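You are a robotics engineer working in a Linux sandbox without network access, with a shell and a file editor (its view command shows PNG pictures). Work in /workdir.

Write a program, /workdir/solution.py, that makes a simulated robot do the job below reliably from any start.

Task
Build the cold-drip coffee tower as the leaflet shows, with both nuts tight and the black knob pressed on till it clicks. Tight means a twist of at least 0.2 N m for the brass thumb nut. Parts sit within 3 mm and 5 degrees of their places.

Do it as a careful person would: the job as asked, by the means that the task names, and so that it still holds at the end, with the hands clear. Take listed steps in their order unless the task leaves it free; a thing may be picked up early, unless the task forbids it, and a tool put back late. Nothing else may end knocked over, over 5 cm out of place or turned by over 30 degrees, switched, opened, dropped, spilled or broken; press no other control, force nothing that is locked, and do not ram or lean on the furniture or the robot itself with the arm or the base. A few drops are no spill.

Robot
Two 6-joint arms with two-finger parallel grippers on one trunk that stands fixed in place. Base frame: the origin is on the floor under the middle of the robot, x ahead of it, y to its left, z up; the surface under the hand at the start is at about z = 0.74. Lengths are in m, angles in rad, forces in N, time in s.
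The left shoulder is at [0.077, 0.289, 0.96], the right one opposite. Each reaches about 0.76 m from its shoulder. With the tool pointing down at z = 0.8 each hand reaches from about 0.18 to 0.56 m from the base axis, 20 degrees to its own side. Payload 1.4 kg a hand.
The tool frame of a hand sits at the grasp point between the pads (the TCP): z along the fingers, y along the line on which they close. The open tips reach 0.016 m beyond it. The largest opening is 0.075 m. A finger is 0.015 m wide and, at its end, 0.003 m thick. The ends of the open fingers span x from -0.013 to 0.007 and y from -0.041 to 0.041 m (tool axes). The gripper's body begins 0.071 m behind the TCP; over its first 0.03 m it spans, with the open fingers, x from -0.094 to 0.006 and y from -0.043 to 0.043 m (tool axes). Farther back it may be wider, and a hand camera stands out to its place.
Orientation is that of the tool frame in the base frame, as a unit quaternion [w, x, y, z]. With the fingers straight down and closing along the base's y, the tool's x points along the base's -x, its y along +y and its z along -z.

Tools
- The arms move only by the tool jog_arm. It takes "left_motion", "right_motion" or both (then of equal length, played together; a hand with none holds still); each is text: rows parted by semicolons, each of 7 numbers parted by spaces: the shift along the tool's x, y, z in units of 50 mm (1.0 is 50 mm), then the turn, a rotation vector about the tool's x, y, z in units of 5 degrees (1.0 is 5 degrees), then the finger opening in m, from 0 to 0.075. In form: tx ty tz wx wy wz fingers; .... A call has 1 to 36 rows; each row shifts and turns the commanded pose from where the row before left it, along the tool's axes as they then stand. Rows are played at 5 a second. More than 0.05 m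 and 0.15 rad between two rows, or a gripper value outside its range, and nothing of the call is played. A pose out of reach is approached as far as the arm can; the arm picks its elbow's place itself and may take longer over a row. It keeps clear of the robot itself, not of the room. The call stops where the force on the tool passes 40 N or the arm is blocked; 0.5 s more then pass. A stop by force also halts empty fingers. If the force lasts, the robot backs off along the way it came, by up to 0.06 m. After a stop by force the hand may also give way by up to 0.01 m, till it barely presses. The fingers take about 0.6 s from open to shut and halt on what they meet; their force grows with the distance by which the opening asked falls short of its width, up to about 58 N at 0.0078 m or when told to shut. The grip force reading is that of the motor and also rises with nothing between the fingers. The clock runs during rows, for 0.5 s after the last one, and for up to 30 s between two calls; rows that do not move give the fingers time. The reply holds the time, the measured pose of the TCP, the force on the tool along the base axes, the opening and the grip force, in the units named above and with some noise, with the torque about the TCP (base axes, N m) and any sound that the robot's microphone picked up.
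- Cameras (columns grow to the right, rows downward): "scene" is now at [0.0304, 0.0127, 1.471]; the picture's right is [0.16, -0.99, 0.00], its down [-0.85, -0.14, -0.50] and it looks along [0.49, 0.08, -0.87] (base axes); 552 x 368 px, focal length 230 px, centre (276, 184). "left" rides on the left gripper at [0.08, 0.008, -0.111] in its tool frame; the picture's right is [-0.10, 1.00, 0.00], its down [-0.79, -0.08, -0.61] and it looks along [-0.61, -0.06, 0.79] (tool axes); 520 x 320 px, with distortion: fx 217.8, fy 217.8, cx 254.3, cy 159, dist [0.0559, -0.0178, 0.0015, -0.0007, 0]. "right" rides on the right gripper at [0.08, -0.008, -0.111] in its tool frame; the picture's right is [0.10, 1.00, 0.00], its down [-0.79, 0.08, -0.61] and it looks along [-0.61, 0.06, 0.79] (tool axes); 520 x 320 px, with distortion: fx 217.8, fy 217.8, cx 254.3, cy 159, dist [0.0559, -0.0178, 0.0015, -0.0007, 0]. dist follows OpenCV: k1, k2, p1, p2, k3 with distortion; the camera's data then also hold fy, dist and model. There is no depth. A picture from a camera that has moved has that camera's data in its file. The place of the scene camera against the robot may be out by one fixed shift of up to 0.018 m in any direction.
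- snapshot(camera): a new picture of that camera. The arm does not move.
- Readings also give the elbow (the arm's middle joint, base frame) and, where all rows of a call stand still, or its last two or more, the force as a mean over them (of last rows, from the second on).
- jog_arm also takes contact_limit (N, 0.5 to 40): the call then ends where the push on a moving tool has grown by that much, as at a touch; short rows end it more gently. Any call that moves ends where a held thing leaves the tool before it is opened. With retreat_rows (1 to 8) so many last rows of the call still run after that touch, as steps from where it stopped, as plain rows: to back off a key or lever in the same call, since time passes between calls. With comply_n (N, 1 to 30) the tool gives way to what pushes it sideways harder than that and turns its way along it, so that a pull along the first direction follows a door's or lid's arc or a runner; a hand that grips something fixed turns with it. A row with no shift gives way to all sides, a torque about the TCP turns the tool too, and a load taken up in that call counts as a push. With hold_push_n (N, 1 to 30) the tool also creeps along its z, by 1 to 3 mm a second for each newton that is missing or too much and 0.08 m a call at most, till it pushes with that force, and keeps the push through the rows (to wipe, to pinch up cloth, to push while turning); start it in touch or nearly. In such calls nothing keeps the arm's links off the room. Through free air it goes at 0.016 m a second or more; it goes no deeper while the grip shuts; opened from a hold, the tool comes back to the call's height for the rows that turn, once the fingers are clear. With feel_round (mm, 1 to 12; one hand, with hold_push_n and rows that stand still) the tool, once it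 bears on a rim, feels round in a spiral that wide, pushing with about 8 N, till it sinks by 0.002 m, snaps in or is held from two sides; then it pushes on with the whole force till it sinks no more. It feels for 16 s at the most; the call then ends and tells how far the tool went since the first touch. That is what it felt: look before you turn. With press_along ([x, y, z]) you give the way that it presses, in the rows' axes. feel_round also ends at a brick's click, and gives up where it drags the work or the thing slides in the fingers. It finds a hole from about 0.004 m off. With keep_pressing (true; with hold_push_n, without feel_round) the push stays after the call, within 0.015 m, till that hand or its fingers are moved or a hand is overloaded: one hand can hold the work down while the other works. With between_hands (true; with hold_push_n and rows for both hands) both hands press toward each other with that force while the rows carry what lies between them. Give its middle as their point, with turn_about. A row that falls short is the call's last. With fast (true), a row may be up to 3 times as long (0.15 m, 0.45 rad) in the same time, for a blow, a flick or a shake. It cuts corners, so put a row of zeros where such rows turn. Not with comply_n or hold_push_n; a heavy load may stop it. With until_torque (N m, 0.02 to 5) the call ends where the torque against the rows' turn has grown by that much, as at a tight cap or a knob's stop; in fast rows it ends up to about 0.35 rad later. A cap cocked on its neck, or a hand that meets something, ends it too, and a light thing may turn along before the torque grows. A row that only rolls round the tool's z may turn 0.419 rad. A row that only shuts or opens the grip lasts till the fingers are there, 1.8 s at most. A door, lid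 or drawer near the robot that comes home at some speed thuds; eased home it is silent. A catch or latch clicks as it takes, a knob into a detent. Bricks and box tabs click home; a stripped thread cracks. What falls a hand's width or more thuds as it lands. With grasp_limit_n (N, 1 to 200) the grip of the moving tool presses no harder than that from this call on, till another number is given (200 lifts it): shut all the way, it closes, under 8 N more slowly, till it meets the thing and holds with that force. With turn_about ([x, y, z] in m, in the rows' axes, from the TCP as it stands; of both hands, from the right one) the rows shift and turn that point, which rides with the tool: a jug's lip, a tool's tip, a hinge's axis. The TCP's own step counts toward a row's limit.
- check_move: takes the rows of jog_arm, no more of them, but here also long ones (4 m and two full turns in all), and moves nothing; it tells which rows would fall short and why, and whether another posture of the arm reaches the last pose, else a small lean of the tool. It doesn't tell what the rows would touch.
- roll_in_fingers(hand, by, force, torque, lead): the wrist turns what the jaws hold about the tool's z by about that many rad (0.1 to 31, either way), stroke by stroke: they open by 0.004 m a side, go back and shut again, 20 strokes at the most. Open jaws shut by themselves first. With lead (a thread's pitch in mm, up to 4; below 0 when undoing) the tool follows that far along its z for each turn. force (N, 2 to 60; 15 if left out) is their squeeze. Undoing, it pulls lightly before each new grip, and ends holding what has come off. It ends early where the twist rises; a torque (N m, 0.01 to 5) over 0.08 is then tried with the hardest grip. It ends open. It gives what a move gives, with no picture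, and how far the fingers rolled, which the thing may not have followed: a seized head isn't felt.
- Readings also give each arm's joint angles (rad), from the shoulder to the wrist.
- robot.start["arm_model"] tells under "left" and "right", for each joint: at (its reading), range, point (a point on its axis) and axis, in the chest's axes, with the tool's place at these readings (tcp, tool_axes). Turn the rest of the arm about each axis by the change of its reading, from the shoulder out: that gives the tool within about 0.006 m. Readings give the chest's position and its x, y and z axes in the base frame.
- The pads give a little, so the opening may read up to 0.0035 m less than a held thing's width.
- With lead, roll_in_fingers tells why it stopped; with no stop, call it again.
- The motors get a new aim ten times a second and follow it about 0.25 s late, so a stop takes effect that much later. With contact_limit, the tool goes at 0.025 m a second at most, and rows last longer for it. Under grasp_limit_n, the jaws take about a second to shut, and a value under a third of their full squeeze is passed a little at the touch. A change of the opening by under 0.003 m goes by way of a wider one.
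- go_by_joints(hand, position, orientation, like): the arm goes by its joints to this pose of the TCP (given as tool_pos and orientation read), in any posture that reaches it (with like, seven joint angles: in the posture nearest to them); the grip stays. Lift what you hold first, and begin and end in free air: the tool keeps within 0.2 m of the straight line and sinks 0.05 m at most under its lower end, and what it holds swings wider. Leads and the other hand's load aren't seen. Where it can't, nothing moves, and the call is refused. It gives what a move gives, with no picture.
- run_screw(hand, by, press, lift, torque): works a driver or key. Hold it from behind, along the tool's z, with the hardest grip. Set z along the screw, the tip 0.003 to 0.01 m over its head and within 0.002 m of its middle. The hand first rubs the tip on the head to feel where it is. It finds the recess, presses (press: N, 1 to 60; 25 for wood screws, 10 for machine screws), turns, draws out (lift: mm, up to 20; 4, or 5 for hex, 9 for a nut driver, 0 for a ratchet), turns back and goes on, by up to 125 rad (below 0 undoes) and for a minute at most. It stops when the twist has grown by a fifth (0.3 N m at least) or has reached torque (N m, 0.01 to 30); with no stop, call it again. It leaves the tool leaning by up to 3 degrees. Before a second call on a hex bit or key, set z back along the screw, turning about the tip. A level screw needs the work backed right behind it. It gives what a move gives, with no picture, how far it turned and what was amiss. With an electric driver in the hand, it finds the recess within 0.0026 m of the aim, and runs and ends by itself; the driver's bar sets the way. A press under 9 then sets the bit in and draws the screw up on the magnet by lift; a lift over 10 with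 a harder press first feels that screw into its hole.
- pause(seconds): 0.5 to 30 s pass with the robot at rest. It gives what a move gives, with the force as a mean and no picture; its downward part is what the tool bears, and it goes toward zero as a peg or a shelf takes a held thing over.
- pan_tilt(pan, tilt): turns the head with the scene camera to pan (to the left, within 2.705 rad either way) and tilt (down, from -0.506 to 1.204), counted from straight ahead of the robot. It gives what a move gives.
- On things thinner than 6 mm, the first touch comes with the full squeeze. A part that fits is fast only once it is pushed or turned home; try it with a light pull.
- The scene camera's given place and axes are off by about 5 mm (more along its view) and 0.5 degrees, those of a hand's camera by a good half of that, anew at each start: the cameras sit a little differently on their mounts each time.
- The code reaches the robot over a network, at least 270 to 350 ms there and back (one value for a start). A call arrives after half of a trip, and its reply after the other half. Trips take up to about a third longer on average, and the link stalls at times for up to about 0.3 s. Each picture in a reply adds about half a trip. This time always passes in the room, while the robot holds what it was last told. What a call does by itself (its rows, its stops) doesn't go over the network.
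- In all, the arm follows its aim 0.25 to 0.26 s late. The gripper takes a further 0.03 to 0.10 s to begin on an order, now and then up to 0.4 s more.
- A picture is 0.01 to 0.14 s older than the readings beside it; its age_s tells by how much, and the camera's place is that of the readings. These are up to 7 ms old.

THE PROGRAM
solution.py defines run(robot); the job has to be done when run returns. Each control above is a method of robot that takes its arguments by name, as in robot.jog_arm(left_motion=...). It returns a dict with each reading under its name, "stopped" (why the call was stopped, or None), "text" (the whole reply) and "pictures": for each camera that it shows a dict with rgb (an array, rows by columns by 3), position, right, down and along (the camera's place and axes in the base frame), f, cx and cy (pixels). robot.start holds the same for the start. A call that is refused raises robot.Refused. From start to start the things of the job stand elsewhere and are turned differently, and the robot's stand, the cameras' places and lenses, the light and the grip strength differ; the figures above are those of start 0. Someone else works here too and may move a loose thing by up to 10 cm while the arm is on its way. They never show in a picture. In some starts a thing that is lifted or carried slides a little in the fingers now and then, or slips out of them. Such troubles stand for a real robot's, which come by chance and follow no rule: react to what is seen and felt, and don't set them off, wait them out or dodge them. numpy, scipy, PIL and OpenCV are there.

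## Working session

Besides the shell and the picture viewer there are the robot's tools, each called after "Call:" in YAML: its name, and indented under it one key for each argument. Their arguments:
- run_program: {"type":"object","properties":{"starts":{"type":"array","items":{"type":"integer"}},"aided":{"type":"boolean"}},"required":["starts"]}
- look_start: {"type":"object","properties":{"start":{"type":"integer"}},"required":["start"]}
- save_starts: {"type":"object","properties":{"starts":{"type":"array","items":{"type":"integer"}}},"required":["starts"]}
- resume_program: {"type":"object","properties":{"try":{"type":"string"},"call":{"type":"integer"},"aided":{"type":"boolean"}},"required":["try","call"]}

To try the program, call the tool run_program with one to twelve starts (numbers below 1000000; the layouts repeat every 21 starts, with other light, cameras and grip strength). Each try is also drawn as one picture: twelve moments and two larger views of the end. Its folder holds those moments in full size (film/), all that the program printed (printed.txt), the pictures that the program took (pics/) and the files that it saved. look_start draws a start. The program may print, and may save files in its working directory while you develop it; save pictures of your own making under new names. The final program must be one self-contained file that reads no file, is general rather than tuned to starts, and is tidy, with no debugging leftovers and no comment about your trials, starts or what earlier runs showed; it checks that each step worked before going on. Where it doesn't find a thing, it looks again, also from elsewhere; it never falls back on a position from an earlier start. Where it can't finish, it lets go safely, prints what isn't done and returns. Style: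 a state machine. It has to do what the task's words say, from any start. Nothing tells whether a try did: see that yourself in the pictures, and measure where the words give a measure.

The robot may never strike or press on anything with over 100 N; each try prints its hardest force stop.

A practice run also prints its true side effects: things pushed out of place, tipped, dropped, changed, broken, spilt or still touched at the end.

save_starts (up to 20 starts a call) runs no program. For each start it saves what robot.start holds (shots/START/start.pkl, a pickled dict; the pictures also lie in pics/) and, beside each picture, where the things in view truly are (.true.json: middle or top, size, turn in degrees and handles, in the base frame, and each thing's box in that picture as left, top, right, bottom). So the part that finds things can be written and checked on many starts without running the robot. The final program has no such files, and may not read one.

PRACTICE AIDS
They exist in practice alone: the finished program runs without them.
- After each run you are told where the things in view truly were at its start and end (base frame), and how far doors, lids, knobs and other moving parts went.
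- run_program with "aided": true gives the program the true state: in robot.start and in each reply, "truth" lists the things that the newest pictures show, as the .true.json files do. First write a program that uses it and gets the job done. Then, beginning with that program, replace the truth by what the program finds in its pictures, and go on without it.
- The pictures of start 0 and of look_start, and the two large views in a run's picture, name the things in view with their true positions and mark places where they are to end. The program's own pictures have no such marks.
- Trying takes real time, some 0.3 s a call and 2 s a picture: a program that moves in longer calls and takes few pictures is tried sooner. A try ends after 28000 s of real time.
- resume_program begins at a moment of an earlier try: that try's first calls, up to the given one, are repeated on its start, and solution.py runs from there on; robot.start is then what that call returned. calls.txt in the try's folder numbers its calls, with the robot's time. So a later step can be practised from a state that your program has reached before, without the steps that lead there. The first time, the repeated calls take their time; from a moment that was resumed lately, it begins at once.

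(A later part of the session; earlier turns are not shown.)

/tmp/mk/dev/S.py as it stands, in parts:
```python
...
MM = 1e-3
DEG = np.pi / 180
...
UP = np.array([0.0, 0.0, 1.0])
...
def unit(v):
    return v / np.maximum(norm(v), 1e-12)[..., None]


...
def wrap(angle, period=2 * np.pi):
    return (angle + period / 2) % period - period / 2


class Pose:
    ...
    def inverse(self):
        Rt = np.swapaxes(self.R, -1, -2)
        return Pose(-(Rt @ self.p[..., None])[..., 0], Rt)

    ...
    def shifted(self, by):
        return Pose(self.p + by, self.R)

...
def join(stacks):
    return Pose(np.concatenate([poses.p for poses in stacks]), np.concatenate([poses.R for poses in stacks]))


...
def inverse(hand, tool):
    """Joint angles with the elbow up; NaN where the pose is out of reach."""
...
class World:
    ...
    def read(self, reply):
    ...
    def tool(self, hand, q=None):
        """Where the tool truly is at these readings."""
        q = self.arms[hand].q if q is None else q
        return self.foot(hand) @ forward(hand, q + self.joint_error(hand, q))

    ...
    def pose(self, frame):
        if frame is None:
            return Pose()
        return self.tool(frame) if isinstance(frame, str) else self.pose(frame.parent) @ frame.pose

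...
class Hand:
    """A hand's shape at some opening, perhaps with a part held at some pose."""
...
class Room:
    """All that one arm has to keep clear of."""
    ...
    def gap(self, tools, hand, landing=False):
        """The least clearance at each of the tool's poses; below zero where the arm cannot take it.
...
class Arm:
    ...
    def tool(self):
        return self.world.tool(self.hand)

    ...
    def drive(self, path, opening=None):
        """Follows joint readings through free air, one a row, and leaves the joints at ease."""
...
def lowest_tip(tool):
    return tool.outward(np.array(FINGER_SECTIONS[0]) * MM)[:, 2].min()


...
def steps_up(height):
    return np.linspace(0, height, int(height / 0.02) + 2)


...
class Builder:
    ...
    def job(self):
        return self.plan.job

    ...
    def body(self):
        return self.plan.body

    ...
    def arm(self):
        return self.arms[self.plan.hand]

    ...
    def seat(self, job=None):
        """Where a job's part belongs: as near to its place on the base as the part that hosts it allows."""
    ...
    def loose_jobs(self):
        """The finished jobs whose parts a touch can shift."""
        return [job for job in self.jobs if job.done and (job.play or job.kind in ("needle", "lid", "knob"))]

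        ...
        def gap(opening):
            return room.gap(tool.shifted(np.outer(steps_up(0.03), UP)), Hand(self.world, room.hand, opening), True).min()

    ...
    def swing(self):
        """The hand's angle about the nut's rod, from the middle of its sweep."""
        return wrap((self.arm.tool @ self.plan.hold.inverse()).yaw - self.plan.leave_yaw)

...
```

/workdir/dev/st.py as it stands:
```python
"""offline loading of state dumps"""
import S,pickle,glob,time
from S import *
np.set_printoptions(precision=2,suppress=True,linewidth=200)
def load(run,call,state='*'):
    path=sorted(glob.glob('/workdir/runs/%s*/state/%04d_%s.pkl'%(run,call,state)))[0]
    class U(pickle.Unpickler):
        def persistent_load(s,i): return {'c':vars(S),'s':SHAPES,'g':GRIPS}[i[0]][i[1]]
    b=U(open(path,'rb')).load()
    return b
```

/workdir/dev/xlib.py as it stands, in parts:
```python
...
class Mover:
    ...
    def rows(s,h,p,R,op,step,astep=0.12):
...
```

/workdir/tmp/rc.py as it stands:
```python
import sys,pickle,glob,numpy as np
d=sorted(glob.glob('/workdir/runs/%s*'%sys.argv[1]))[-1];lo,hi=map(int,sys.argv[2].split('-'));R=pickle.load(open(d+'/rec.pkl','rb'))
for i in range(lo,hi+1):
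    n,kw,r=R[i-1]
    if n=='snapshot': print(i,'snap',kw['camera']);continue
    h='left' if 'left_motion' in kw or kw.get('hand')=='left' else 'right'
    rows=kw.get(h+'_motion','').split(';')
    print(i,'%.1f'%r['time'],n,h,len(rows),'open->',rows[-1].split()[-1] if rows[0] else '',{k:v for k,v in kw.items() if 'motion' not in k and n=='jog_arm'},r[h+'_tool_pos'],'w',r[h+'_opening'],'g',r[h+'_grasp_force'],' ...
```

```bash
cd /workdir/dev; cat > /tmp/q2.py <<'E'
import sys,glob; sys.path.insert(0,'/workdir/dev')
from st import *
np.set_printoptions(precision=1)
for run in ('031_start46','031_start47','031_start60','031_start63'):
    R=pickle.load(open(f'/workdir/runs/{run}/rec.pkl','rb'))
    for f in sorted(glob.glob(f'/workdir/runs/{run}/state/*_wind.pkl')):
        c=int(f.split('/')[-1][:4]); b=load(run,c,'wind'); w=b.world; p=b.plan; seat=b.seat()
        if b.strokes!=12 and not (run[-2:]=='46' and c<520): continue
        print(run,c,b.job.name,p.hand,'pitch',round(p.pitch/DEG),'strokes',b.strokes, 'fr',b.arm.friction.x.T.ravel()/MM)
        for i in range(c+1,c+9):
            n,kw,r=R[i-1]
            if n!='jog_arm': continue
            w.read(r); nut=b.arm.tool@p.hold.inverse()
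            print('  ',i,'%5.0f'%(b.swing()/DEG),(nut.p-seat.p)/MM,'tilt %.1f'%(nut.tilt/DEG),r[p.hand+'_opening'],r[p.hand+'_wrist_force'],r[p.hand+'_torque'], b.arm.q)
E
python3 /tmp/q2.py | cut -c1-170
```

```text
031_start46 477 nut 1 left pitch 45 strokes 0 fr [ 0.1 -9.3  2.3 -9.3  0.3  1.7 10.5 19.4 16.3 13.3 14.7 15.1]
   478    66 [-0.8  0.2  5.5] tilt 0.5 0.0485 [-2.3, 2.3, -0.9] [-0.02, -0.01, -0.03] [0.8 0.6 1.1 1.3 2.3 1.3]
   481   -66 [-0.3  0.8  3.3] tilt 0.9 0.025 [-3.3, 0.3, -0.9] [0.07, 0.06, 0.06] [ 0.4  0.6  1.1  1.2  0.8 -1.2]
   482    66 [0.8 0.3 5.4] tilt 0.1 0.0481 [-0.3, 1.0, -0.8] [-0.01, -0.01, 0.01] [0.8 0.6 1.  1.3 2.3 1.3]
   483   -66 [-1.3 -0.9  3.2] tilt 1.0 0.025 [-3.4, 0.0, 0.7] [0.03, 0.0, 0.03] [ 0.4  0.6  1.1  1.2  0.8 -1.2]
   484    66 [1.  1.2 4.1] tilt 0.1 0.0483 [-0.4, 1.0, -0.2] [-0.01, -0.01, -0.06] [0.8 0.6 1.  1.3 2.3 1.3]
   485   -66 [-2.9 -3.1  2.5] tilt 1.3 0.0251 [-3.5, -2.1, -0.4] [0.09, -0.01, 0.04] [ 0.4  0.6  1.1  1.2  0.8 -1.2]
031_start46 493 nut 1 left pitch 45 strokes 6 fr [ -0.2  -8.9   4.4 -10.5   5.8   2.2  10.5  19.6  16.4  14.1  15.   15.1]
   494    66 [0.2 0.7 3.4] tilt 0.2 0.0479 [-0.1, 0.5, -1.0] [-0.04, 0.01, -0.03] [0.8 0.6 1.1 1.3 2.3 1.3]
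   497   -66 [-3.4 -3.   2.3] tilt 0.4 0.024 [-3.6, 0.1, -0.5] [-0.03, -0.04, 0.06] [ 0.4  0.6  1.2  1.2  0.8 -1.2]
   498    66 [-2.  -0.1  3.9] tilt 0.3 0.0477 [0.4, -0.7, 0.5] [-0.03, 0.06, -0.04] [0.8 0.6 1.1 1.3 2.3 1.3]
   499   -66 [-4.3 -3.   1.8] tilt 0.9 0.0235 [-4.4, 0.5, 0.0] [0.03, -0.07, 0.02] [ 0.4  0.6  1.2  1.2  0.8 -1.2]
   500    66 [-0.7  0.5  3.3] tilt 0.1 0.0479 [-1.2, 0.8, 0.0] [0.0, -0.02, -0.01] [0.8 0.6 1.1 1.3 2.3 1.3]
   501   -67 [-5.9 -5.5  1.3] tilt 1.0 0.0238 [-4.9, -0.8, -0.1] [0.0, -0.03, 0.02] [ 0.4  0.6  1.2  1.1  0.8 -1.2]
031_start46 509 nut 1 left pitch 45 strokes 12 fr [  1.1 -13.4  21.7 -17.9   7.2   4.   10.5  19.3  15.7  13.8  15.1  15.2]
   510    66 [1.3 1.4 0.4] tilt 0.1 0.0479 [-0.9, -0.7, 0.0] [0.0, 0.01, 0.03] [0.8 0.6 1.1 1.3 2.3 1.4]
   513   -67 [-14.5 -10.4  -1.1] tilt 1.7 0.0237 [-4.8, -1.9, -0.1] [0.03, 0.05, 0.08] [ 0.4  0.5  1.3  1.1  0.8 -1.2]
   514    66 [-5.8 -1.7  0.8] tilt 0.2 0.0479 [0.8, -0.7, 0.9] [-0.01, 0.02, -0.03] [0.8 0.6 1.1 1.3 2.3 1.4]
   515   -67 [-16.5 -11.1  -0.7] tilt 2.4 0.0239 [-4.3, -3.1, 0.1] [0.03, -0.02, 0.06] [ 0.4  0.5  1.3  1.1  0.7 -1.2]
   516    66 [-4.8 -0.2  0.7] tilt 0.1 0.0476 [-0.6, 0.5, -1.1] [-0.01, 0.0, 0.01] [0.8 0.6 1.1 1.3 2.3 1.4]
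   517   -67 [-19.2 -14.9  -0.2] tilt 3.0 0.0232 [-5.3, -3.2, 0.5] [-0.03, -0.05, 0.03] [ 0.4  0.5  1.3  1.1  0.7 -1.1]
031_start47 713 nut 1 right pitch 45 strokes 12 fr [-0.1 -8.7  5.  -8.8 -4.7 -0.5  8.3 18.6 14.5 18.3 13.6 12. ]
   714    66 [-0.3 -0.7  0.3] tilt 0.1 0.0475 [-1.9, -0.1, -0.3] [0.01, -0.01, 0.0] [ 0.6  0.7  1.   1.2  0.8 -1.3]
   717   -66 [-2.5  1.8 -0.1] tilt 0.7 0.0237 [-2.4, -3.3, -0.9] [0.04, -0.01, 0.02] [0.9 0.7 0.9 1.3 2.3 1.2]
   718    66 [-0.   0.2  0.6] tilt 0.1 0.0478 [2.9, 1.1, 0.6] [-0.04, 0.01, 0.04] [ 0.6  0.7  1.   1.2  0.8 -1.3]
   719   -66 [-2.1  1.4 -0.1] tilt 0.8 0.0237 [-2.2, -3.2, -0.4] [0.03, 0.02, 0.04] [0.9 0.7 0.9 1.3 2.3 1.2]
   720    66 [1.6 0.9 1.3] tilt 0.2 0.0479 [1.6, 1.1, 0.8] [0.0, -0.01, -0.02] [ 0.6  0.7  1.   1.2  0.8 -1.3]
   721   -66 [-1.6  1.4 -0.2] tilt 0.5 0.0237 [-1.2, -3.3, 0.4] [0.07, 0.06, 0.04] [0.9 0.7 0.9 1.3 2.3 1.2]
031_start47 908 nut 2 left pitch 30 strokes 12 fr [  2.4  -3.1 -10.3   4.8   3.6   5.7  11.   18.7  17.7  12.7  14.9  17.2]
   909    66 [0.4 1.2 2.4] tilt 0.2 0.0481 [-0.4, 0.4, -1.4] [0.02, 0.0, -0.05] [0.5 0.4 1.3 1.3 2.  1.3]
   912   -66 [1.  0.9 1.5] tilt 0.2 0.0251 [-3.9, -0.2, 0.0] [-0.01, 0.03, 0.09] [ 0.2  0.4  1.4  1.2  1.  -1.1]
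   913    66 [0.8 1.3 1.5] tilt 0.2 0.048 [0.6, -0.4, -0.1] [-0.02, 0.02, 0.01] [0.5 0.4 1.3 1.3 2.  1.3]
   914   -66 [1.  0.6 0.5] tilt 0.1 0.0255 [-3.0, -0.6, -1.5] [-0.03, -0.03, 0.05] [ 0.3  0.4  1.4  1.2  1.1 -1.1]
   915    66 [0.5 1.4 1.6] tilt 0.1 0.0484 [-0.1, 0.5, -0.4] [-0.01, 0.0, -0.02] [0.5 0.4 1.3 1.3 2.  1.3]
   916   -66 [1.1 1.7 0.8] tilt 0.3 0.0249 [-2.8, -0.1, -1.2] [0.02, -0.04, 0.07] [ 0.2  0.4  1.4  1.2  1.1 -1.1]
031_start60 777 nut 1 left pitch 30 strokes 12 fr [  1.1  -4.7 -12.    3.9   4.7   3.3   6.8  19.1  16.4  16.4  17.   12.1]
   778    66 [0.5 1.  0.8] tilt 0.1 0.0477 [0.0, 1.5, -1.6] [0.0, -0.01, 0.05] [0.6 0.4 1.3 1.3 2.1 1.1]
   781   -66 [0.5 1.3 0.2] tilt 0.4 0.0243 [-2.5, 0.6, -0.2] [0.07, 0.03, 0.04] [ 0.4  0.5  1.3  1.3  1.1 -1.3]
   782    66 [2.2 1.6 1.2] tilt 0.1 0.0483 [0.4, 0.4, -0.5] [0.01, 0.04, 0.01] [0.6 0.4 1.3 1.3 2.1 1.1]
   783   -66 [ 0.2 -0.5  0.6] tilt 0.1 0.0241 [-2.0, -0.5, -0.1] [0.04, 0.04, 0.04] [ 0.4  0.5  1.3  1.3  1.1 -1.3]
   784    66 [-0.3  0.5  1.9] tilt 0.2 0.0481 [-0.3, 0.7, -0.7] [-0.01, -0.02, -0.01] [0.6 0.4 1.3 1.3 2.1 1.1]
   785   -66 [0.3 1.7 1. ] tilt 0.2 0.0238 [-2.3, -0.3, -0.9] [0.06, 0.04, 0.04] [ 0.4  0.5  1.3  1.3  1.1 -1.3]
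031_start60 883 nut 2 left pitch 45 strokes 12 fr [ 1.1 -7.2  2.  -2.4  2.5  2.   8.2 18.6 19.9 19.4 19.5 11.7]
   884    54 [-0.8  1.2  1. ] tilt 0.4 0.0482 [1.3, -0.5, 1.1] [0.0, -0.03, 0.0] [0.5 0.8 0.8 1.2 2.3 1. ]
   887   -53 [1.  3.6 0.5] tilt 0.4 0.0248 [-3.8, 0.2, 0.0] [0.02, -0.08, 0.04] [ 0.2  0.7  1.   1.   0.9 -0.9]
   888    54 [0.  1.4 2. ] tilt 0.1 0.0479 [-1.9, 2.0, -0.8] [0.0, 0.01, -0.02] [0.5 0.8 0.8 1.2 2.3 0.9]
   889   -53 [1.1 3.6 1.3] tilt 0.6 0.0237 [-4.2, 0.7, 1.3] [0.06, 0.01, 0.05] [ 0.2  0.7  1.   1.   0.9 -0.9]
   890    54 [ 0.4  2.7 -0.3] tilt 0.2 0.0476 [-1.0, 1.2, -1.1] [0.0, 0.01, 0.0] [0.5 0.8 0.8 1.2 2.3 0.9]
   891   -53 [ 1.3  3.2 -0.9] tilt 1.0 0.0251 [-5.1, 0.2, 0.3] [0.03, -0.06, 0.09] [ 0.2  0.7  1.   1.   0.9 -0.9]
031_start63 544 nut 1 right pitch 45 strokes 12 fr [-4.4  0.4 -8.6 -0.1 -9.7 -9.5  8.8 18.9 15.9 15.8 14.4 14.7]
   545    66 [-0.7  1.4  1.3] tilt 0.2 0.0475 [-0.1, -0.6, -0.1] [0.03, -0.01, 0.0] [ 0.5  0.7  0.9  1.2  0.8 -1.2]
   548   -66 [0.3 0.2 0.1] tilt 0.5 0.0236 [-1.5, -3.2, 0.0] [0.08, 0.07, 0.05] [0.8 0.7 0.9 1.3 2.3 1.3]
   549    66 [-1.9  0.6  0. ] tilt 0.1 0.0478 [-1.4, -0.2, -0.6] [0.02, -0.04, 0.01] [ 0.5  0.7  1.   1.2  0.8 -1.2]
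   550   -66 [ 0.   0.3 -0.2] tilt 0.6 0.0238 [-1.1, -4.7, 0.1] [0.03, 0.08, 0.04] [0.8 0.7 0.9 1.3 2.3 1.3]
   551    66 [-0.1  1.2  2.4] tilt 0.2 0.0478 [-3.3, -0.1, -1.2] [-0.01, 0.02, -0.01] [ 0.5  0.7  1.   1.2  0.8 -1.2]
   552   -66 [-0.   0.2  1.2] tilt 0.5 0.0236 [-1.7, -3.0, 0.7] [0.06, -0.03, 0.03] [0.8 0.7 0.9 1.3 2.3 1.3]
031_start63 678 nut 2 left pitch 30 strokes 12 fr [ -4.1  -4.4   1.8 -13.    6.7  -7.5   6.7  19.6  18.1  18.2  15.8  10.3]
   679    66 [-0.3  1.6  2.1] tilt 0.1 0.0483 [-1.7, 0.6, -0.8] [-0.03, -0.01, 0.01] [0.6 0.5 1.2 1.3 2.1 1.3]
   682   -66 [-0.2  0.4  1.4] tilt 0.4 0.0252 [-3.3, 0.9, -0.4] [-0.01, -0.01, 0.06] [ 0.3  0.5  1.2  1.3  1.1 -1.1]
   683    66 [2.5 1.5 0.6] tilt 0.1 0.0482 [-1.6, 1.7, -1.7] [-0.04, 0.03, -0.03] [0.6 0.5 1.2 1.3 2.1 1.3]
   684   -66 [-0.4 -1.4 -0.2] tilt 0.1 0.0249 [-4.7, -0.5, 0.4] [0.01, -0.06, 0.03] [ 0.3  0.5  1.2  1.3  1.1 -1.1]
   685    66 [0.2 1.5 0.8] tilt 0.2 0.048 [0.3, 0.4, -0.3] [-0.02, 0.01, -0.03] [0.6 0.5 1.2 1.3 2.1 1.3]
   686   -65 [-0.3  2.  -0. ] tilt 1.0 0.0239 [-2.7, 1.9, 0.2] [0.04, -0.01, 0.04] [ 0.3  0.5  1.2  1.3  1.1 -1.1]
```

```bash
cd /workdir; python3 - <<'E'
import numpy as np
np.set_printoptions(precision=1,suppress=True,linewidth=200)
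for l in open('runs/031_start46/drive.txt'):
    w=l.split()
    if 455<=int(w[0])<=560 and w[3]=='left':
        v=np.array(w[5:],float); print(w[0],v[:6].astype(int),'aim-q',v[6:12],'end-q',v[12:18])
E
python3 tmp/rc.py 031_start46 498-499 | cut -c1-200; python3 - <<'E'
import pickle
R=pickle.load(open('/workdir/runs/031_start46/rec.pkl','rb'))
print(R[498][2]['text'][-330:]); print(R[499][2]['text'][-330:])
E
```

```text
455 [-1  1  1 -1  0 -1] aim-q [ -8.8  26.1  13.5 -20.3  -1.8 -13.3] end-q [ 2.   0.8  1.5 -4.7 -1.   2.5]
456 [ 0  1  0 -1 -1  0] aim-q [  1.8  31.1  -5.5 -13.8 -11.9   0. ] end-q [ 1.9  5.5 -1.   4.3  5.8 -0. ]
457 [0 1 0 1 1 0] aim-q [-1.2 27.9 -3.8  9.9 13.9  0.1] end-q [-1.   0.3  0.7 -1.3 -3.5  0.1]
459 [ 0 -1 -1  1  0  0] aim-q [ -0.  -39.  -16.    5.2   0.7   0.1] end-q [  0.1 -13.5   6.3  -5.2  -0.    0. ]
460 [-1  1 -1 -1 -1 -1] aim-q [-11.6  10.4 -10.3 -23.9 -17.4 -15.9] end-q [-2.5 -8.5  9.6 -3.9 -3.2 -1.8]
465 [ 1 -1  1 -1  1 -1] aim-q [ 10.6 -32.9  19.8 -26.7  14.5 -12. ] end-q [ 3.9  4.9 -7.4 -3.2  1.6  3.7]
468 [ 1  1 -1 -1  1  1] aim-q [ 11.6  17.1 -19.1 -18.2  15.   17.5] end-q [ 1.8  5.2 -6.4  7.   0.8  3.1]
471 [ 0  0  0  0 -1  0] aim-q [  1.6 -11.2   3.4  -9.5 -12.2   3.2] end-q [ 1.5 -1.9  1.2 -0.2  4.4  1.5]
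478 [ 1  1 -1  1  1  1] aim-q [  9.3  31.5 -29.   15.2  20.6  16. ] end-q [ -1.4  10.7 -14.6  11.2   5.6  -0.8]
482 [ 1  1 -1  1  1  1] aim-q [  9.1  29.9 -27.6  17.5  20.5  19.6] end-q [-0.3 -0.8  0.3  3.   0.3  3.5]
484 [ 1  1 -1  1  1  1] aim-q [ 10.5  25.9 -24.4  15.1  20.3  18.8] end-q [ 1.4 -4.1  3.1 -2.  -0.1 -0.4]
486 [ 1  1 -1  1  1  1] aim-q [  8.2  28.4 -22.5  10.5  20.4  15.2] end-q [-2.2  2.1  2.3 -4.8  0.1 -3.7]
490 [ 1  1 -1  1  1  1] aim-q [  9.2  21.6 -12.1   4.   24.4  16.5] end-q [ 0.7 -6.5 10.6 -7.   4.   0.9]
492 [ 1  1 -1  1  1  1] aim-q [ 10.5  21.2 -12.2   3.5  20.4  17.4] end-q [ 1.4 -1.1  1.1 -1.3 -3.6  1. ]
494 [ 1  1 -1  1  1  1] aim-q [  8.6  21.9 -13.3   2.   18.2  11.4] end-q [-1.7  0.5 -0.9 -1.6 -2.5 -5.9]
498 [ 1  1 -1  1  1  1] aim-q [  9.1  26.8 -16.3   6.7  22.4  19.3] end-q [ 0.2  5.1 -3.1  4.5  3.8  7.3]
500 [ 1  1 -1  1  1  1] aim-q [10.2 22.1 -6.3  0.5 20.  19. ] end-q [ 1.2 -4.2  9.7 -5.7 -1.9  0.5]
502 [ 1  1 -1  1  1  1] aim-q [11.9 21.1 -4.6 -0.6 20.1 16.5] end-q [ 1.8 -1.4  2.8 -1.8 -0.1 -2.5]
506 [ 1  1 -1  1  1  1] aim-q [12.7 18.7 -2.1  0.2 23.4 23.3] end-q [ 1.  -2.5  2.8  0.6  3.2  6.5]
508 [ 1  1 -1  1  1  1] aim-q [11.5 15.8  6.7 -4.7 22.2 18.8] end-q [-1.  -3.1  9.1 -4.8 -0.8 -3.8]
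510 [ 1  1 -1  1  1  1] aim-q [12.8 15.3  2.9 -0.6 20.2 20.6] end-q [ 1.1 -0.9 -2.8  3.6 -2.   1.4]
514 [ 1  1 -1  1  1  1] aim-q [10.6 11.8  8.1 -4.9 23.2 18.9] end-q [-2.1 -3.4  4.9 -3.9  2.8 -1.6]
516 [ 1  1 -1  1  1  1] aim-q [10.6 14.6  0.6  2.5 20.9 21.3] end-q [-0.2  2.5 -7.   6.9 -2.   2.3]
519 [ 1  1 -1  1  1  1] aim-q [ 8.5 16.1  1.4  0.1 21.1 18.6] end-q [-2.1  1.7  0.1 -1.6 -0.1 -2.5]
525 [-1  1  1 -1 -1 -1] aim-q [-11.5  17.8  15.6 -14.3 -14.8 -15.3] end-q [  0.6   8.8 -19.7  13.4  -5.8  -3.8]
530 [ 1  1  1 -1 -1 -1] aim-q [ 12.2  14.6  18.2 -17.1 -14.4 -11.4] end-q [ 3.3 -2.4  2.1 -2.4  0.1  3.8]
531 [ 1  1 -1  1  1  1] aim-q [ 10.1  19.2 -14.4  10.   20.6  18.8] end-q [ -1.6  -2.6 -11.5   6.8   1.1   0.1]
536 [ 1  1 -1  1  1  1] aim-q [  8.9  20.4 -16.7   7.8  20.    9.8] end-q [-1.3  0.9 -3.1 -1.7 -0.5 -9. ]
542 [ 1  1  1 -1  1  1] aim-q [  7.7  19.4  15.3 -17.7  13.2   9.7] end-q [-1.4  5.2  5.6 -3.5 -6.8 -1.1]
547 [ 0  1  1 -1 -1  0] aim-q [ -2.2  18.9  16.4 -18.6 -12.8  -5.6] end-q [ 1.3 -0.   1.6 -1.2  7.1 -0.1]
548 [ 1  1 -1  1  1  1] aim-q [  7.7  21.  -15.9   1.6  20.   11.9] end-q [-0.1 -3.7 -3.  -4.2  5.   2.1]
554 [ 1  1  1 -1  1  1] aim-q [  8.4  20.2  16.9 -19.7  14.8  14.6] end-q [ 0.7  4.4  2.7  0.7 -4.6  2.9]
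559 [ 1  1  1 -1 -1  1] aim-q [ 12.7  19.   11.7 -17.7 -12.7  14.6] end-q [ 4.3 -0.9 -4.8  2.1  1.1  0.3]
560 [ 1  1 -1  1  1  1] aim-q [ 10.8  23.4 -23.8  11.   19.8  19. ] end-q [-0.  -1.3 -7.7  7.8  4.2  4.5]
498 1206.0 jog_arm left 30 open-> 0.048000 {} [0.4362, 0.0378, 0.9814] w 0.0477 g 0.0 F [0.4, -0.7, 0.5] T [-0.03, 0.06, -0.04]  
499 1214.5 jog_arm left 29 open-> 0.000000 {'grasp_limit_n': 8} [0.4405, 0.0471, 0.9838] w 0.0235 g 6.4 F [-4.4, 0.5, 0.0] T [0.03, -0.07, 0.02]  
755
right_grasp_force: 0.0
right_joint angles: [0.171, -0.065, 0.0, 2.325, -0.056, 0.55, -0.499]
right_elbow: [0.0629, -0.2992, 1.2249]
left joints allow a turn about the tool's z of: [0.698, -3.316]
chest position: [0.0001, 0.0, 0.96]
chest axes: [[1.0, 0.0, 0.0], [0.0, 1.0, 0.0], [0.0, 0.0, 1.0]]
head pan, tilt: [0.147, 0.963]
0755
right_grasp_force: 0.0
right_joint angles: [0.171, -0.065, 0.0, 2.325, -0.056, 0.55, -0.499]
right_elbow: [0.0629, -0.2992, 1.2249]
left joints allow a turn about the tool's z of: [1.92, -0.698]
chest position: [0.0001, 0.0, 0.96]
chest axes: [[1.0, 0.0, 0.0], [0.0, 1.0, 0.0], [0.0, 0.0, 1.0]]
head pan, tilt: [0.147, 0.963]
```

```bash
cd /workdir; for d in runs/0{24,25,26,27,28,29,30,31}_*; do [ -f $d/log.txt ] && awk -v d=$d '/PLAN/{p=$0; show=($0~/PLAN (cork mat|carafe|funnel lid) /); if(show) {sub(/^[0-9]+ [0-9]+ PLAN /,"",p); printf "\n%s %s |", substr(d,6), p}} show&&/ (width|release) /{printf " %s %s %s;",$3,$4,$5} show&&/SETBACK/{printf " !%s %s", $4,$NF}' $d/log.txt; done | cut -c1-190; cat > /tmp/q3.py <<'E'
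import sys,glob; sys.path.insert(0,'/workdir/dev')
from st import *
np.set_printoptions(precision=1)
for run,c in (('031_start47',40),('031_start46',38),('031_start47',214),('031_start60',246),('031_start60',285),('031_start60',307),('031_start60',335)):
    b=load(run,c,'release'); w=b.world; t=b.arm.tool
    room=Room(w,b.arm.hand,[b.body]+[j.body for j in b.loose_jobs()])
    f=np.cross(t.R[:,1],UP)
    print(run,c,b.job.name,'pitch %.1f'%(np.arccos(-t.R[2,2])/DEG),'yaw vs rods %.1f'%(wrap(np.arctan2(t.R[1,1],t.R[0,1])-w.pose(b.base).yaw,np.pi)/DEG),'roll %.1f'%(t.R[2,1]/DEG))
    for s in (-4,0,4):
        print('   ',s,np.array([room.gap(t.shifted(np.outer(steps_up(0.03),UP)+s*MM*f),Hand(w,room.hand,o*MM),True).min() for o in (50,56,58,60,62,64,68,74)])/MM)
E
python3 /tmp/q3.py
```

```text
027_start21 cork mat left 15 0.17 5.39 -48 6 | width 58.00 16.4; !carry arm !carry arm !carry arm release 30.00 71.60;
027_start21 cork mat right 50 0.70 6.29 48 5 | width 58.10 16.6; release 0.50 60.40;
027_start21 carafe left 60 0.58 2.07 -54 6 | width 56.70 18.9; release 3.50 60.50;
027_start21 funnel lid left 25 0.21 4.03 -90 -102 | width 57.00 16.8; release 0.00 58.40;
027_start22 cork mat right -10 0.34 2.96 30 168 | width 58.50 15.9; release 10.95 69.55;
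027_start22 carafe left 60 0.83 2.34 -60 -12 | width 57.30 16.5; release 4.78 61.78;
027_start22 funnel lid right -20 0.79 2.03 -18 169 | width 56.80 15.6; release 13.47 69.60;
027_start23 cork mat left -20 0.28 5.96 -96 60 | width 58.90 16.5; !carry one !carry one !carry one release 21.27 71.60;
027_start23 cork mat right -10 0.48 3.07 60 174 | width 58.10 18.5; release 14.36 71.60;
027_start23 carafe left 60 0.66 2.08 -12 -7 | width 56.80 20.7; !carry one
027_start26 cork mat right 50 0.70 6.29 48 7 | width 57.90 19.8; release -1.00 60.40;
027_start26 carafe left 60 0.60 2.11 -48 1 |
027_start26 carafe left 60 0.61 2.11 -48 1 | !approach was
027_start26 carafe right 60 0.63 2.16 42 1 | width 56.80 20.8; release 2.50 59.50; !check right width 56.60 20.9; release 2.50 59.50;
027_start26 funnel lid left 50 0.49 3.56 -42 14 | width 56.30 20.1; !grasp one
027_start26 funnel lid right 50 0.53 3.57 48 14 | width 56.40 20.2; release 1.50 58.40;
031_start46 cork mat left 15 0.15 2.82 -60 5 0 | width 59.10 16.4; release 61.00 61.00;
031_start46 carafe left 60 0.55 1.79 -48 5 0 | width 56.90 16.0; release 62.00 62.20;
031_start46 funnel lid left 15 0.12 1.75 -66 5 0 | width 57.10 16.4; release 58.60 58.00;
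031_start47 cork mat right 50 0.69 3.75 48 -1 0 | width 58.00 19.5; release 63.00 60.80; SETBACK release the; !release back !revisit back !revisit back !revisit back !revisit back !revisit b
031_start47 carafe left 60 0.56 1.93 -48 -1 0 |
031_start47 carafe left 60 0.55 1.92 -48 -1 0 | width 56.50 16.8; !peck in release 59.00 58.00;
031_start47 funnel lid left 30 0.18 2.30 -12 -2 0 | width 57.30 18.2; release 58.60 61.20;
031_start60 cork mat left -20 0.44 1.47 -96 90 0 | width 58.00 16.5; !peck in !peck in release 75.00 75.20;
031_start60 cork mat right 40 0.15 4.02 48 90 0 | width 57.90 17.3; release 61.00 60.20;
031_start60 carafe right 60 0.55 1.95 24 90 0 | width 56.70 17.1; release 59.00 58.50; !check right width 56.70 16.9; release 74.00 73.70; !revisit back width 56.60 18.6; release 62.00 62.20
031_start60 funnel lid right 40 0.12 2.45 48 90 0 | width 57.20 16.1; release 58.60 58.00;
031_start63 cork mat left 15 0.14 2.83 -48 6 0 | width 57.90 16.6; release 61.00 60.20;
031_start63 carafe left 60 0.56 1.83 -54 6 0 | width 56.40 17.5; release 62.00 61.50;
031_start63 funnel lid left 10 0.15 1.82 -66 6 0 | width 57.20 16.3; release 58.60 58.00;
031_start47 40 cork mat pitch 50.6 yaw vs rods -0.2 roll -0.0
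    -4 [-0.  -1.  -1.5 -1.5 -1.  -2.  -3.5 -4. ]
    0 [ 0.5 -1.5 -1.  -1.5 -1.5 -2.  -4.  -3. ]
    4 [ 0.7 -1.5 -1.  -1.5 -1.5 -2.  -3.  -3.5]
031_start46 38 cork mat pitch 15.1 yaw vs rods -0.1 roll -0.1
    -4 [ 4.7  1.5  0.5 -0.5 -1.  -2.  -3.  -2.5]
    0 [ 4.7  1.5  0.5  0.  -1.  -2.  -3.  -3. ]
    4 [ 4.7  1.5  1.   0.  -1.  -2.  -3.  -2. ]
031_start47 214 carafe pitch 60.6 yaw vs rods -0.0 roll -0.3
    -4 [ 5.7  3.   2.   1.   0.  -1.  -3.  -3.5]
    0 [ 5.3  2.5  1.5  0.5 -0.5 -1.5 -3.  -3. ]
    4 [ 4.9  2.   1.   0.  -1.  -2.  -3.  -3. ]
031_start60 246 cork mat pitch 40.3 yaw vs rods -0.0 roll -0.3
    -4 [ 2.6  2.5  1.5  0.5 -0.5 -1.5 -3.5 -2.5]
    0 [ 2.9  2.5  1.5  0.5 -0.5 -1.5 -3.  -2.5]
    4 [-0.9 -0.9 -0.9 -0.9 -0.9 -1.5 -3.  -2.5]
031_start60 285 carafe pitch 60.3 yaw vs rods -0.6 roll -0.1
    -4 [8.5 6.3 5.7 5.  4.3 3.5 3.  2.5]
    0 [ 6.5  3.5  3.   2.   1.5  0.5 -0.5 -1.5]
    4 [ 5.7  3.   2.   1.   0.  -1.  -3.  -4. ]Traceback (most recent call last):
  File "/tmp/q3.py", line 5, in <module>
    b=load(run,c,'release'); w=b.world; t=b.arm.tool
  File "/workdir/dev/st.py", line 6, in load
    path=sorted(glob.glob('/workdir/runs/%s*/state/%04d_%s.pkl'%(run,call,state)))[0]
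         ~~~~~~~~~~~~~~~~~~~~~~~~~~~~~~~~~~~~~~~~~~~~~~~~~~~~~~~~~~~~~~~~~~~~~~~~~^^^
IndexError: list index out of range
```

```bash
cd /workdir; python3 tmp/rc.py 031_start47 251-262 | cut -c1-170; cat > /tmp/q4.py <<'E'
import sys,glob; sys.path.insert(0,'/workdir/dev')
from st import *
np.set_printoptions(precision=1)
for run in ('031_start46','031_start47','031_start60','031_start63'):
    out=[]
    for f in sorted(glob.glob(f'/workdir/runs/{run}/state/*_enter.pkl')):
        c=int(f.split('/')[-1][:4]); b=load(run,c,'enter')
        if b.pecks: continue
        t=b.body.pose.inverse(); n=b.plan.hold
        d=(t.p-n.p); f_=unit(n.R[:,2]*[1,1,0]+1e-6*np.array([1,0,0]))
        out.append('%s(%d) dz %.1f dx %.1f'%(b.body.kind,round(b.plan.pitch/DEG),(lowest_tip(t)-lowest_tip(n))/MM, (unit(np.cross(t.R[:,1],UP))@t.p[:3]-unit(np.cross(n.R[:,1],UP))@n.p)/MM))
    print(run,'; '.join(out))
E
python3 /tmp/q4.py
```

```text
251 494.4 jog_arm left 5 open-> 0.000000 {} [0.4226, 0.0978, 0.8349] w 0.0573 g 17.7 F [0.6, -0.1, 3.3] T [0.08, 0.02, -0.02]  
252 snap right
253 snap left
254 498.0 jog_arm left 2 open-> 0.058600 {} [0.423, 0.0976, 0.8352] w 0.0612 g 0.1 F [-0.2, 0.3, 0.1] T [-0.12, -0.01, -0.18]  
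255 499.9 jog_arm left 2 open-> 0.058600 {} [0.4231, 0.0977, 0.8353] w 0.0612 g 0.3 F [-0.3, -0.1, -0.1] T [-0.1, -0.02, -0.08]  
256 501.7 jog_arm left 2 open-> 0.058600 {} [0.4231, 0.0976, 0.8353] w 0.0612 g 0.1 F [0.7, 0.0, -0.9] T [0.13, -0.04, 0.13]  
257 504.9 jog_arm left 9 open-> 0.058600 {} [0.4241, 0.0966, 0.8603] w 0.0581 g 0.1 F [1.0, -0.1, -0.2] T [-0.04, 0.0, -0.03]  
258 507.7 jog_arm left 2 open-> 0.020000 {} [0.424, 0.0964, 0.8603] w 0.0218 g 0.1 F [0.0, 0.1, 0.4] T [0.01, 0.01, -0.02]  
259 509.0 jog_arm left 2 open-> 0.020000 {} [0.4241, 0.0966, 0.8603] w 0.0205 g 0.1 F [0.7, -0.2, -0.7] T [-0.02, 0.02, 0.0]  
260 snap right
261 snap left
262 524.7 jog_arm left 21 open-> 0.020000 {} [0.2713, 0.2994, 1.0723] w 0.0205 g 0.1 F [-1.1, 0.1, -0.1] T [-0.01, 0.0, -0.02]  
031_start46 cork(15) dz -1.0 dx -0.7; carafe(60) dz -0.3 dx -0.8; funnel(15) dz -0.1 dx -0.1; pillar(60) dz 0.0 dx 0.2; pillar(60) dz 1.7 dx 1.4; shelf(25) dz 1.6 dx -0.5; collar(15) dz 0.4 dx 0.8; amber(20) dz 0.9 dx -0.4; filter(20) dz -0.1 dx -1.2; dish(20) dz 0.3 dx 1.5; pillar(45) dz 0.4 dx 1.9; pillar(70) dz -0.4 dx 2.1; shelf(40) dz 0.2 dx -0.5; nut(45) dz 0.4 dx 0.4
031_start47 cork(50) dz -2.9 dx -2.5; carafe(60) dz -4.1 dx 3.8; carafe(60) dz -1.8 dx 12.4; funnel(30) dz -1.3 dx 2.4; pillar(60) dz 1.0 dx 0.4; pillar(60) dz -3.0 dx 6.9; shelf(20) dz -0.2 dx -0.1; collar(10) dz -0.3 dx 1.1; amber(20) dz -0.3 dx -0.7; filter(20) dz -0.9 dx 1.3; dish(35) dz -1.6 dx 0.5; pillar(45) dz -1.7 dx 1.1; pillar(55) dz -3.8 dx 6.0; shelf(35) dz -0.0 dx -0.4; nut(45) dz 0.8 dx 1.8; nut(30) dz 0.7 dx 0.8; flask(15) dz -0.6 dx -1.0; collar(40) dz -0.3 dx -0.5; flask(30) dz -0.5 dx 0.8; needle(55) dz -0.8 dx -1.5; lid(35) dz -1.8 dx 0.7; knob(45) dz -0.7 dx -1.2
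031_start60 cork(-20) dz -2.2 dx 0.7; cork(-20) dz -2.6 dx 0.6; cork(-20) dz -1.5 dx 0.4; cork(40) dz -2.9 dx -0.3; carafe(60) dz 0.0 dx 2.3; funnel(40) dz -2.2 dx 0.6; pillar(60) dz -0.1 dx 1.9; pillar(60) dz 0.5 dx -1.4; shelf(40) dz 1.6 dx -0.2; collar(15) dz -1.4 dx -0.8; amber(20) dz -0.4 dx -0.8; filter(20) dz -0.4 dx 0.3; dish(20) dz -0.3 dx 1.2; pillar(55) dz -0.4 dx 2.2; pillar(60) dz -0.5 dx 1.6; shelf(45) dz 0.7 dx 0.4; nut(30) dz -1.3 dx 0.6; nut(45) dz -1.5 dx -0.1; collar(35) dz -1.5 dx -0.2; flask(35) dz -0.1 dx 0.5; needle(55) dz -2.2 dx -0.7; lid(35) dz -0.6 dx -0.2; knob(40) dz -3.1 dx 0.2
031_start63 cork(15) dz -1.3 dx -0.8; carafe(60) dz 1.2 dx 0.5; funnel(10) dz -0.9 dx -2.0; pillar(60) dz -0.3 dx 0.1; pillar(60) dz -0.5 dx 0.1; shelf(25) dz 0.5 dx -1.1; collar(30) dz -2.3 dx -0.0; amber(20) dz 1.1 dx 1.0; filter(20) dz -1.6 dx -0.8; dish(20) dz -0.6 dx -0.6; pillar(40) dz 0.6 dx 1.2; pillar(60) dz 0.3 dx 1.0; shelf(35) dz 0.1 dx 1.6; nut(45) dz 0.4 dx -1.2; nut(30) dz -0.8 dx 1.2; collar(35) dz -0.5 dx -0.8; flask(55) dz -0.2 dx 1.1; needle(55) dz 0.0 dx 0.9; lid(35) dz 0.1 dx 1.7; knob(45) dz -2.3 dx -1.1
```

```bash
cd /workdir; python3 - <<'E'
import pickle,numpy as np,collections
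D=collections.defaultdict(list)
for s in (46,47,60,63):
    R=pickle.load(open(f'runs/031_start{s}/rec.pkl','rb')); prev={'left':.075,'right':.075}; ask=dict(prev); t0=0
    for i,(n,kw,r) in enumerate(R):
        if n=='jog_arm':
            h='left' if 'left_motion' in kw else 'right'; rows=kw[h+'_motion'].split(';'); a=float(rows[-1].split()[-1])
            if 0.003<a<0.0745 and a!=ask[h] and len(rows)==2 and 'grasp_limit_n' not in kw:
                d=a-prev[h]
                nxt=[x[2][h+'_opening'] for x in R[i:i+4]]
                if abs(d)<0.0045: print(s,i+1,'from %.1f ask %.1f dt %.1f ->'%(prev[h]*1e3,a*1e3,r['time']-t0),np.round(np.array(nxt)*1e3,1))
                else: D[np.sign(d)].append(((nxt[0]-a)*1e3,(nxt[-1]-a)*1e3))
            ask[h]=a
        for h in prev: prev[h]=r.get(h+'_opening',prev[h])
        t0=r['time']
for k,v in D.items(): print(k,len(v),np.percentile(np.array(v)[:,0],[10,25,50,75,90]).round(1))
E
python3 tmp/rc.py 031_start63 37-46 | cut -c1-170
```

```text
37 89.4 jog_arm left 2 open-> 0.061000 {} [0.4475, 0.0543, 0.7807] w 0.0602 g 0.0 F [0.4, -1.8, -0.9] T [0.22, 0.03, -0.01]  
38 90.7 jog_arm left 2 open-> 0.061000 {} [0.4475, 0.0543, 0.7807] w 0.0602 g 0.1 F [-0.2, 0.0, -1.3] T [0.21, 0.02, 0.01]  
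39 92.1 jog_arm left 2 open-> 0.061000 {} [0.4475, 0.0543, 0.7807] w 0.0602 g 0.0 F [0.0, -0.3, -0.7] T [0.19, 0.06, 0.0]  
40 94.8 jog_arm left 8 open-> 0.061000 {} [0.4467, 0.0539, 0.7979] w 0.0609 g 0.0 F [1.3, -0.4, -0.2] T [0.05, 0.05, -0.02]  
41 98.5 jog_arm left 2 open-> 0.020000 {} [0.4466, 0.054, 0.7979] w 0.0202 g 0.1 F [1.2, -0.3, 1.0] T [-0.01, 0.01, 0.03]  
42 snap right
43 snap left
44 108.5 jog_arm right 19 open-> 0.075000 {} [0.3063, -0.4216, 1.0695] w 0.0748 g 0.2 F [0.1, 0.2, -1.4] T [-0.01, 0.01, 0.01]  
45 117.3 jog_arm left 36 open-> 0.020000 {} [0.3806, -0.0793, 0.9156] w 0.0202 g 0.1 F [-2.5, 1.6, 0.0] T [-0.01, -0.02, -0.07]  
46 118.6 jog_arm left 2 open-> 0.020000 {} [0.3821, -0.0786, 0.9166] w 0.0202 g 0.0 F [-0.2, 0.6, -0.2] T [0.02, 0.0, 0.0]  Traceback (most recent call last):
  File "<stdin>", line 15, in <module>
KeyError: 'time'
```

```bash
cd /workdir; python3 - <<'E'
import pickle,numpy as np,collections
D=collections.defaultdict(list)
for s in (46,47,60,63):
    R=[x for x in pickle.load(open(f'runs/031_start{s}/rec.pkl','rb')) if 'time' in x[2]]; prev={'left':.075,'right':.075}; ask=dict(prev); t0=0
    for i,(n,kw,r) in enumerate(R):
        if n=='jog_arm':
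            h='left' if 'left_motion' in kw else 'right'; rows=kw[h+'_motion'].split(';'); a=float(rows[-1].split()[-1])
            if 0.003<a<0.0745 and a!=ask[h] and len(rows)==2 and 'grasp_limit_n' not in kw:
                d=a-prev[h]
                nxt=[x[2][h+'_opening'] for x in R[i:i+4]]
                if abs(d)<0.0045: print(s,'%.0f'%r['time'],'from %.1f ask %.1f dt %.1f ->'%(prev[h]*1e3,a*1e3,r['time']-t0),np.round(np.array(nxt)*1e3,1))
                else: D[np.sign(d)].append(((nxt[0]-a)*1e3,(nxt[-1]-a)*1e3))
            ask[h]=a
        for h in prev: prev[h]=r.get(h+'_opening',prev[h])
        t0=r['time']
for k,v in D.items(): print(k,len(v),np.percentile(np.array(v)[:,0],[10,25,50,75,90]).round(1))
E
```

```text
46 90 from 59.0 ask 61.0 dt 1.8 -> [61.  61.  58.8 58.8]
46 243 from 57.1 ask 58.6 dt 1.9 -> [58. 58. 58. 58.]
47 185 from 74.9 ask 74.0 dt 1.3 -> [74.9 74.9 74.9 74.9]
47 410 from 56.5 ask 59.0 dt 1.8 -> [60.9 58.  58.  57.5]
47 498 from 57.3 ask 58.6 dt 3.6 -> [61.2 61.2 61.2 58.1]
47 612 from 74.9 ask 74.0 dt 3.3 -> [74.9 74.9 74.9 75. ]
60 501 from 57.9 ask 61.0 dt 1.9 -> [60.2 60.2 60.2 60.9]
60 583 from 56.7 ask 59.0 dt 1.8 -> [58.5 58.5 19.7 19.7]
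60 755 from 57.2 ask 58.6 dt 1.9 -> [58. 58. 58. 58.]
63 89 from 57.9 ask 61.0 dt 1.9 -> [60.2 60.2 60.2 60.9]
63 246 from 57.2 ask 58.6 dt 3.8 -> [58. 58. 58. 58.]
63 2076 from 74.8 ask 74.0 dt 1.3 -> [74.8 74.8 74.8 74.8]
-1.0 67 [-0.2  0.1  0.4  1.9  2.7]
1.0 130 [-0.4 -0.3  0.   0.3  0.5]
```

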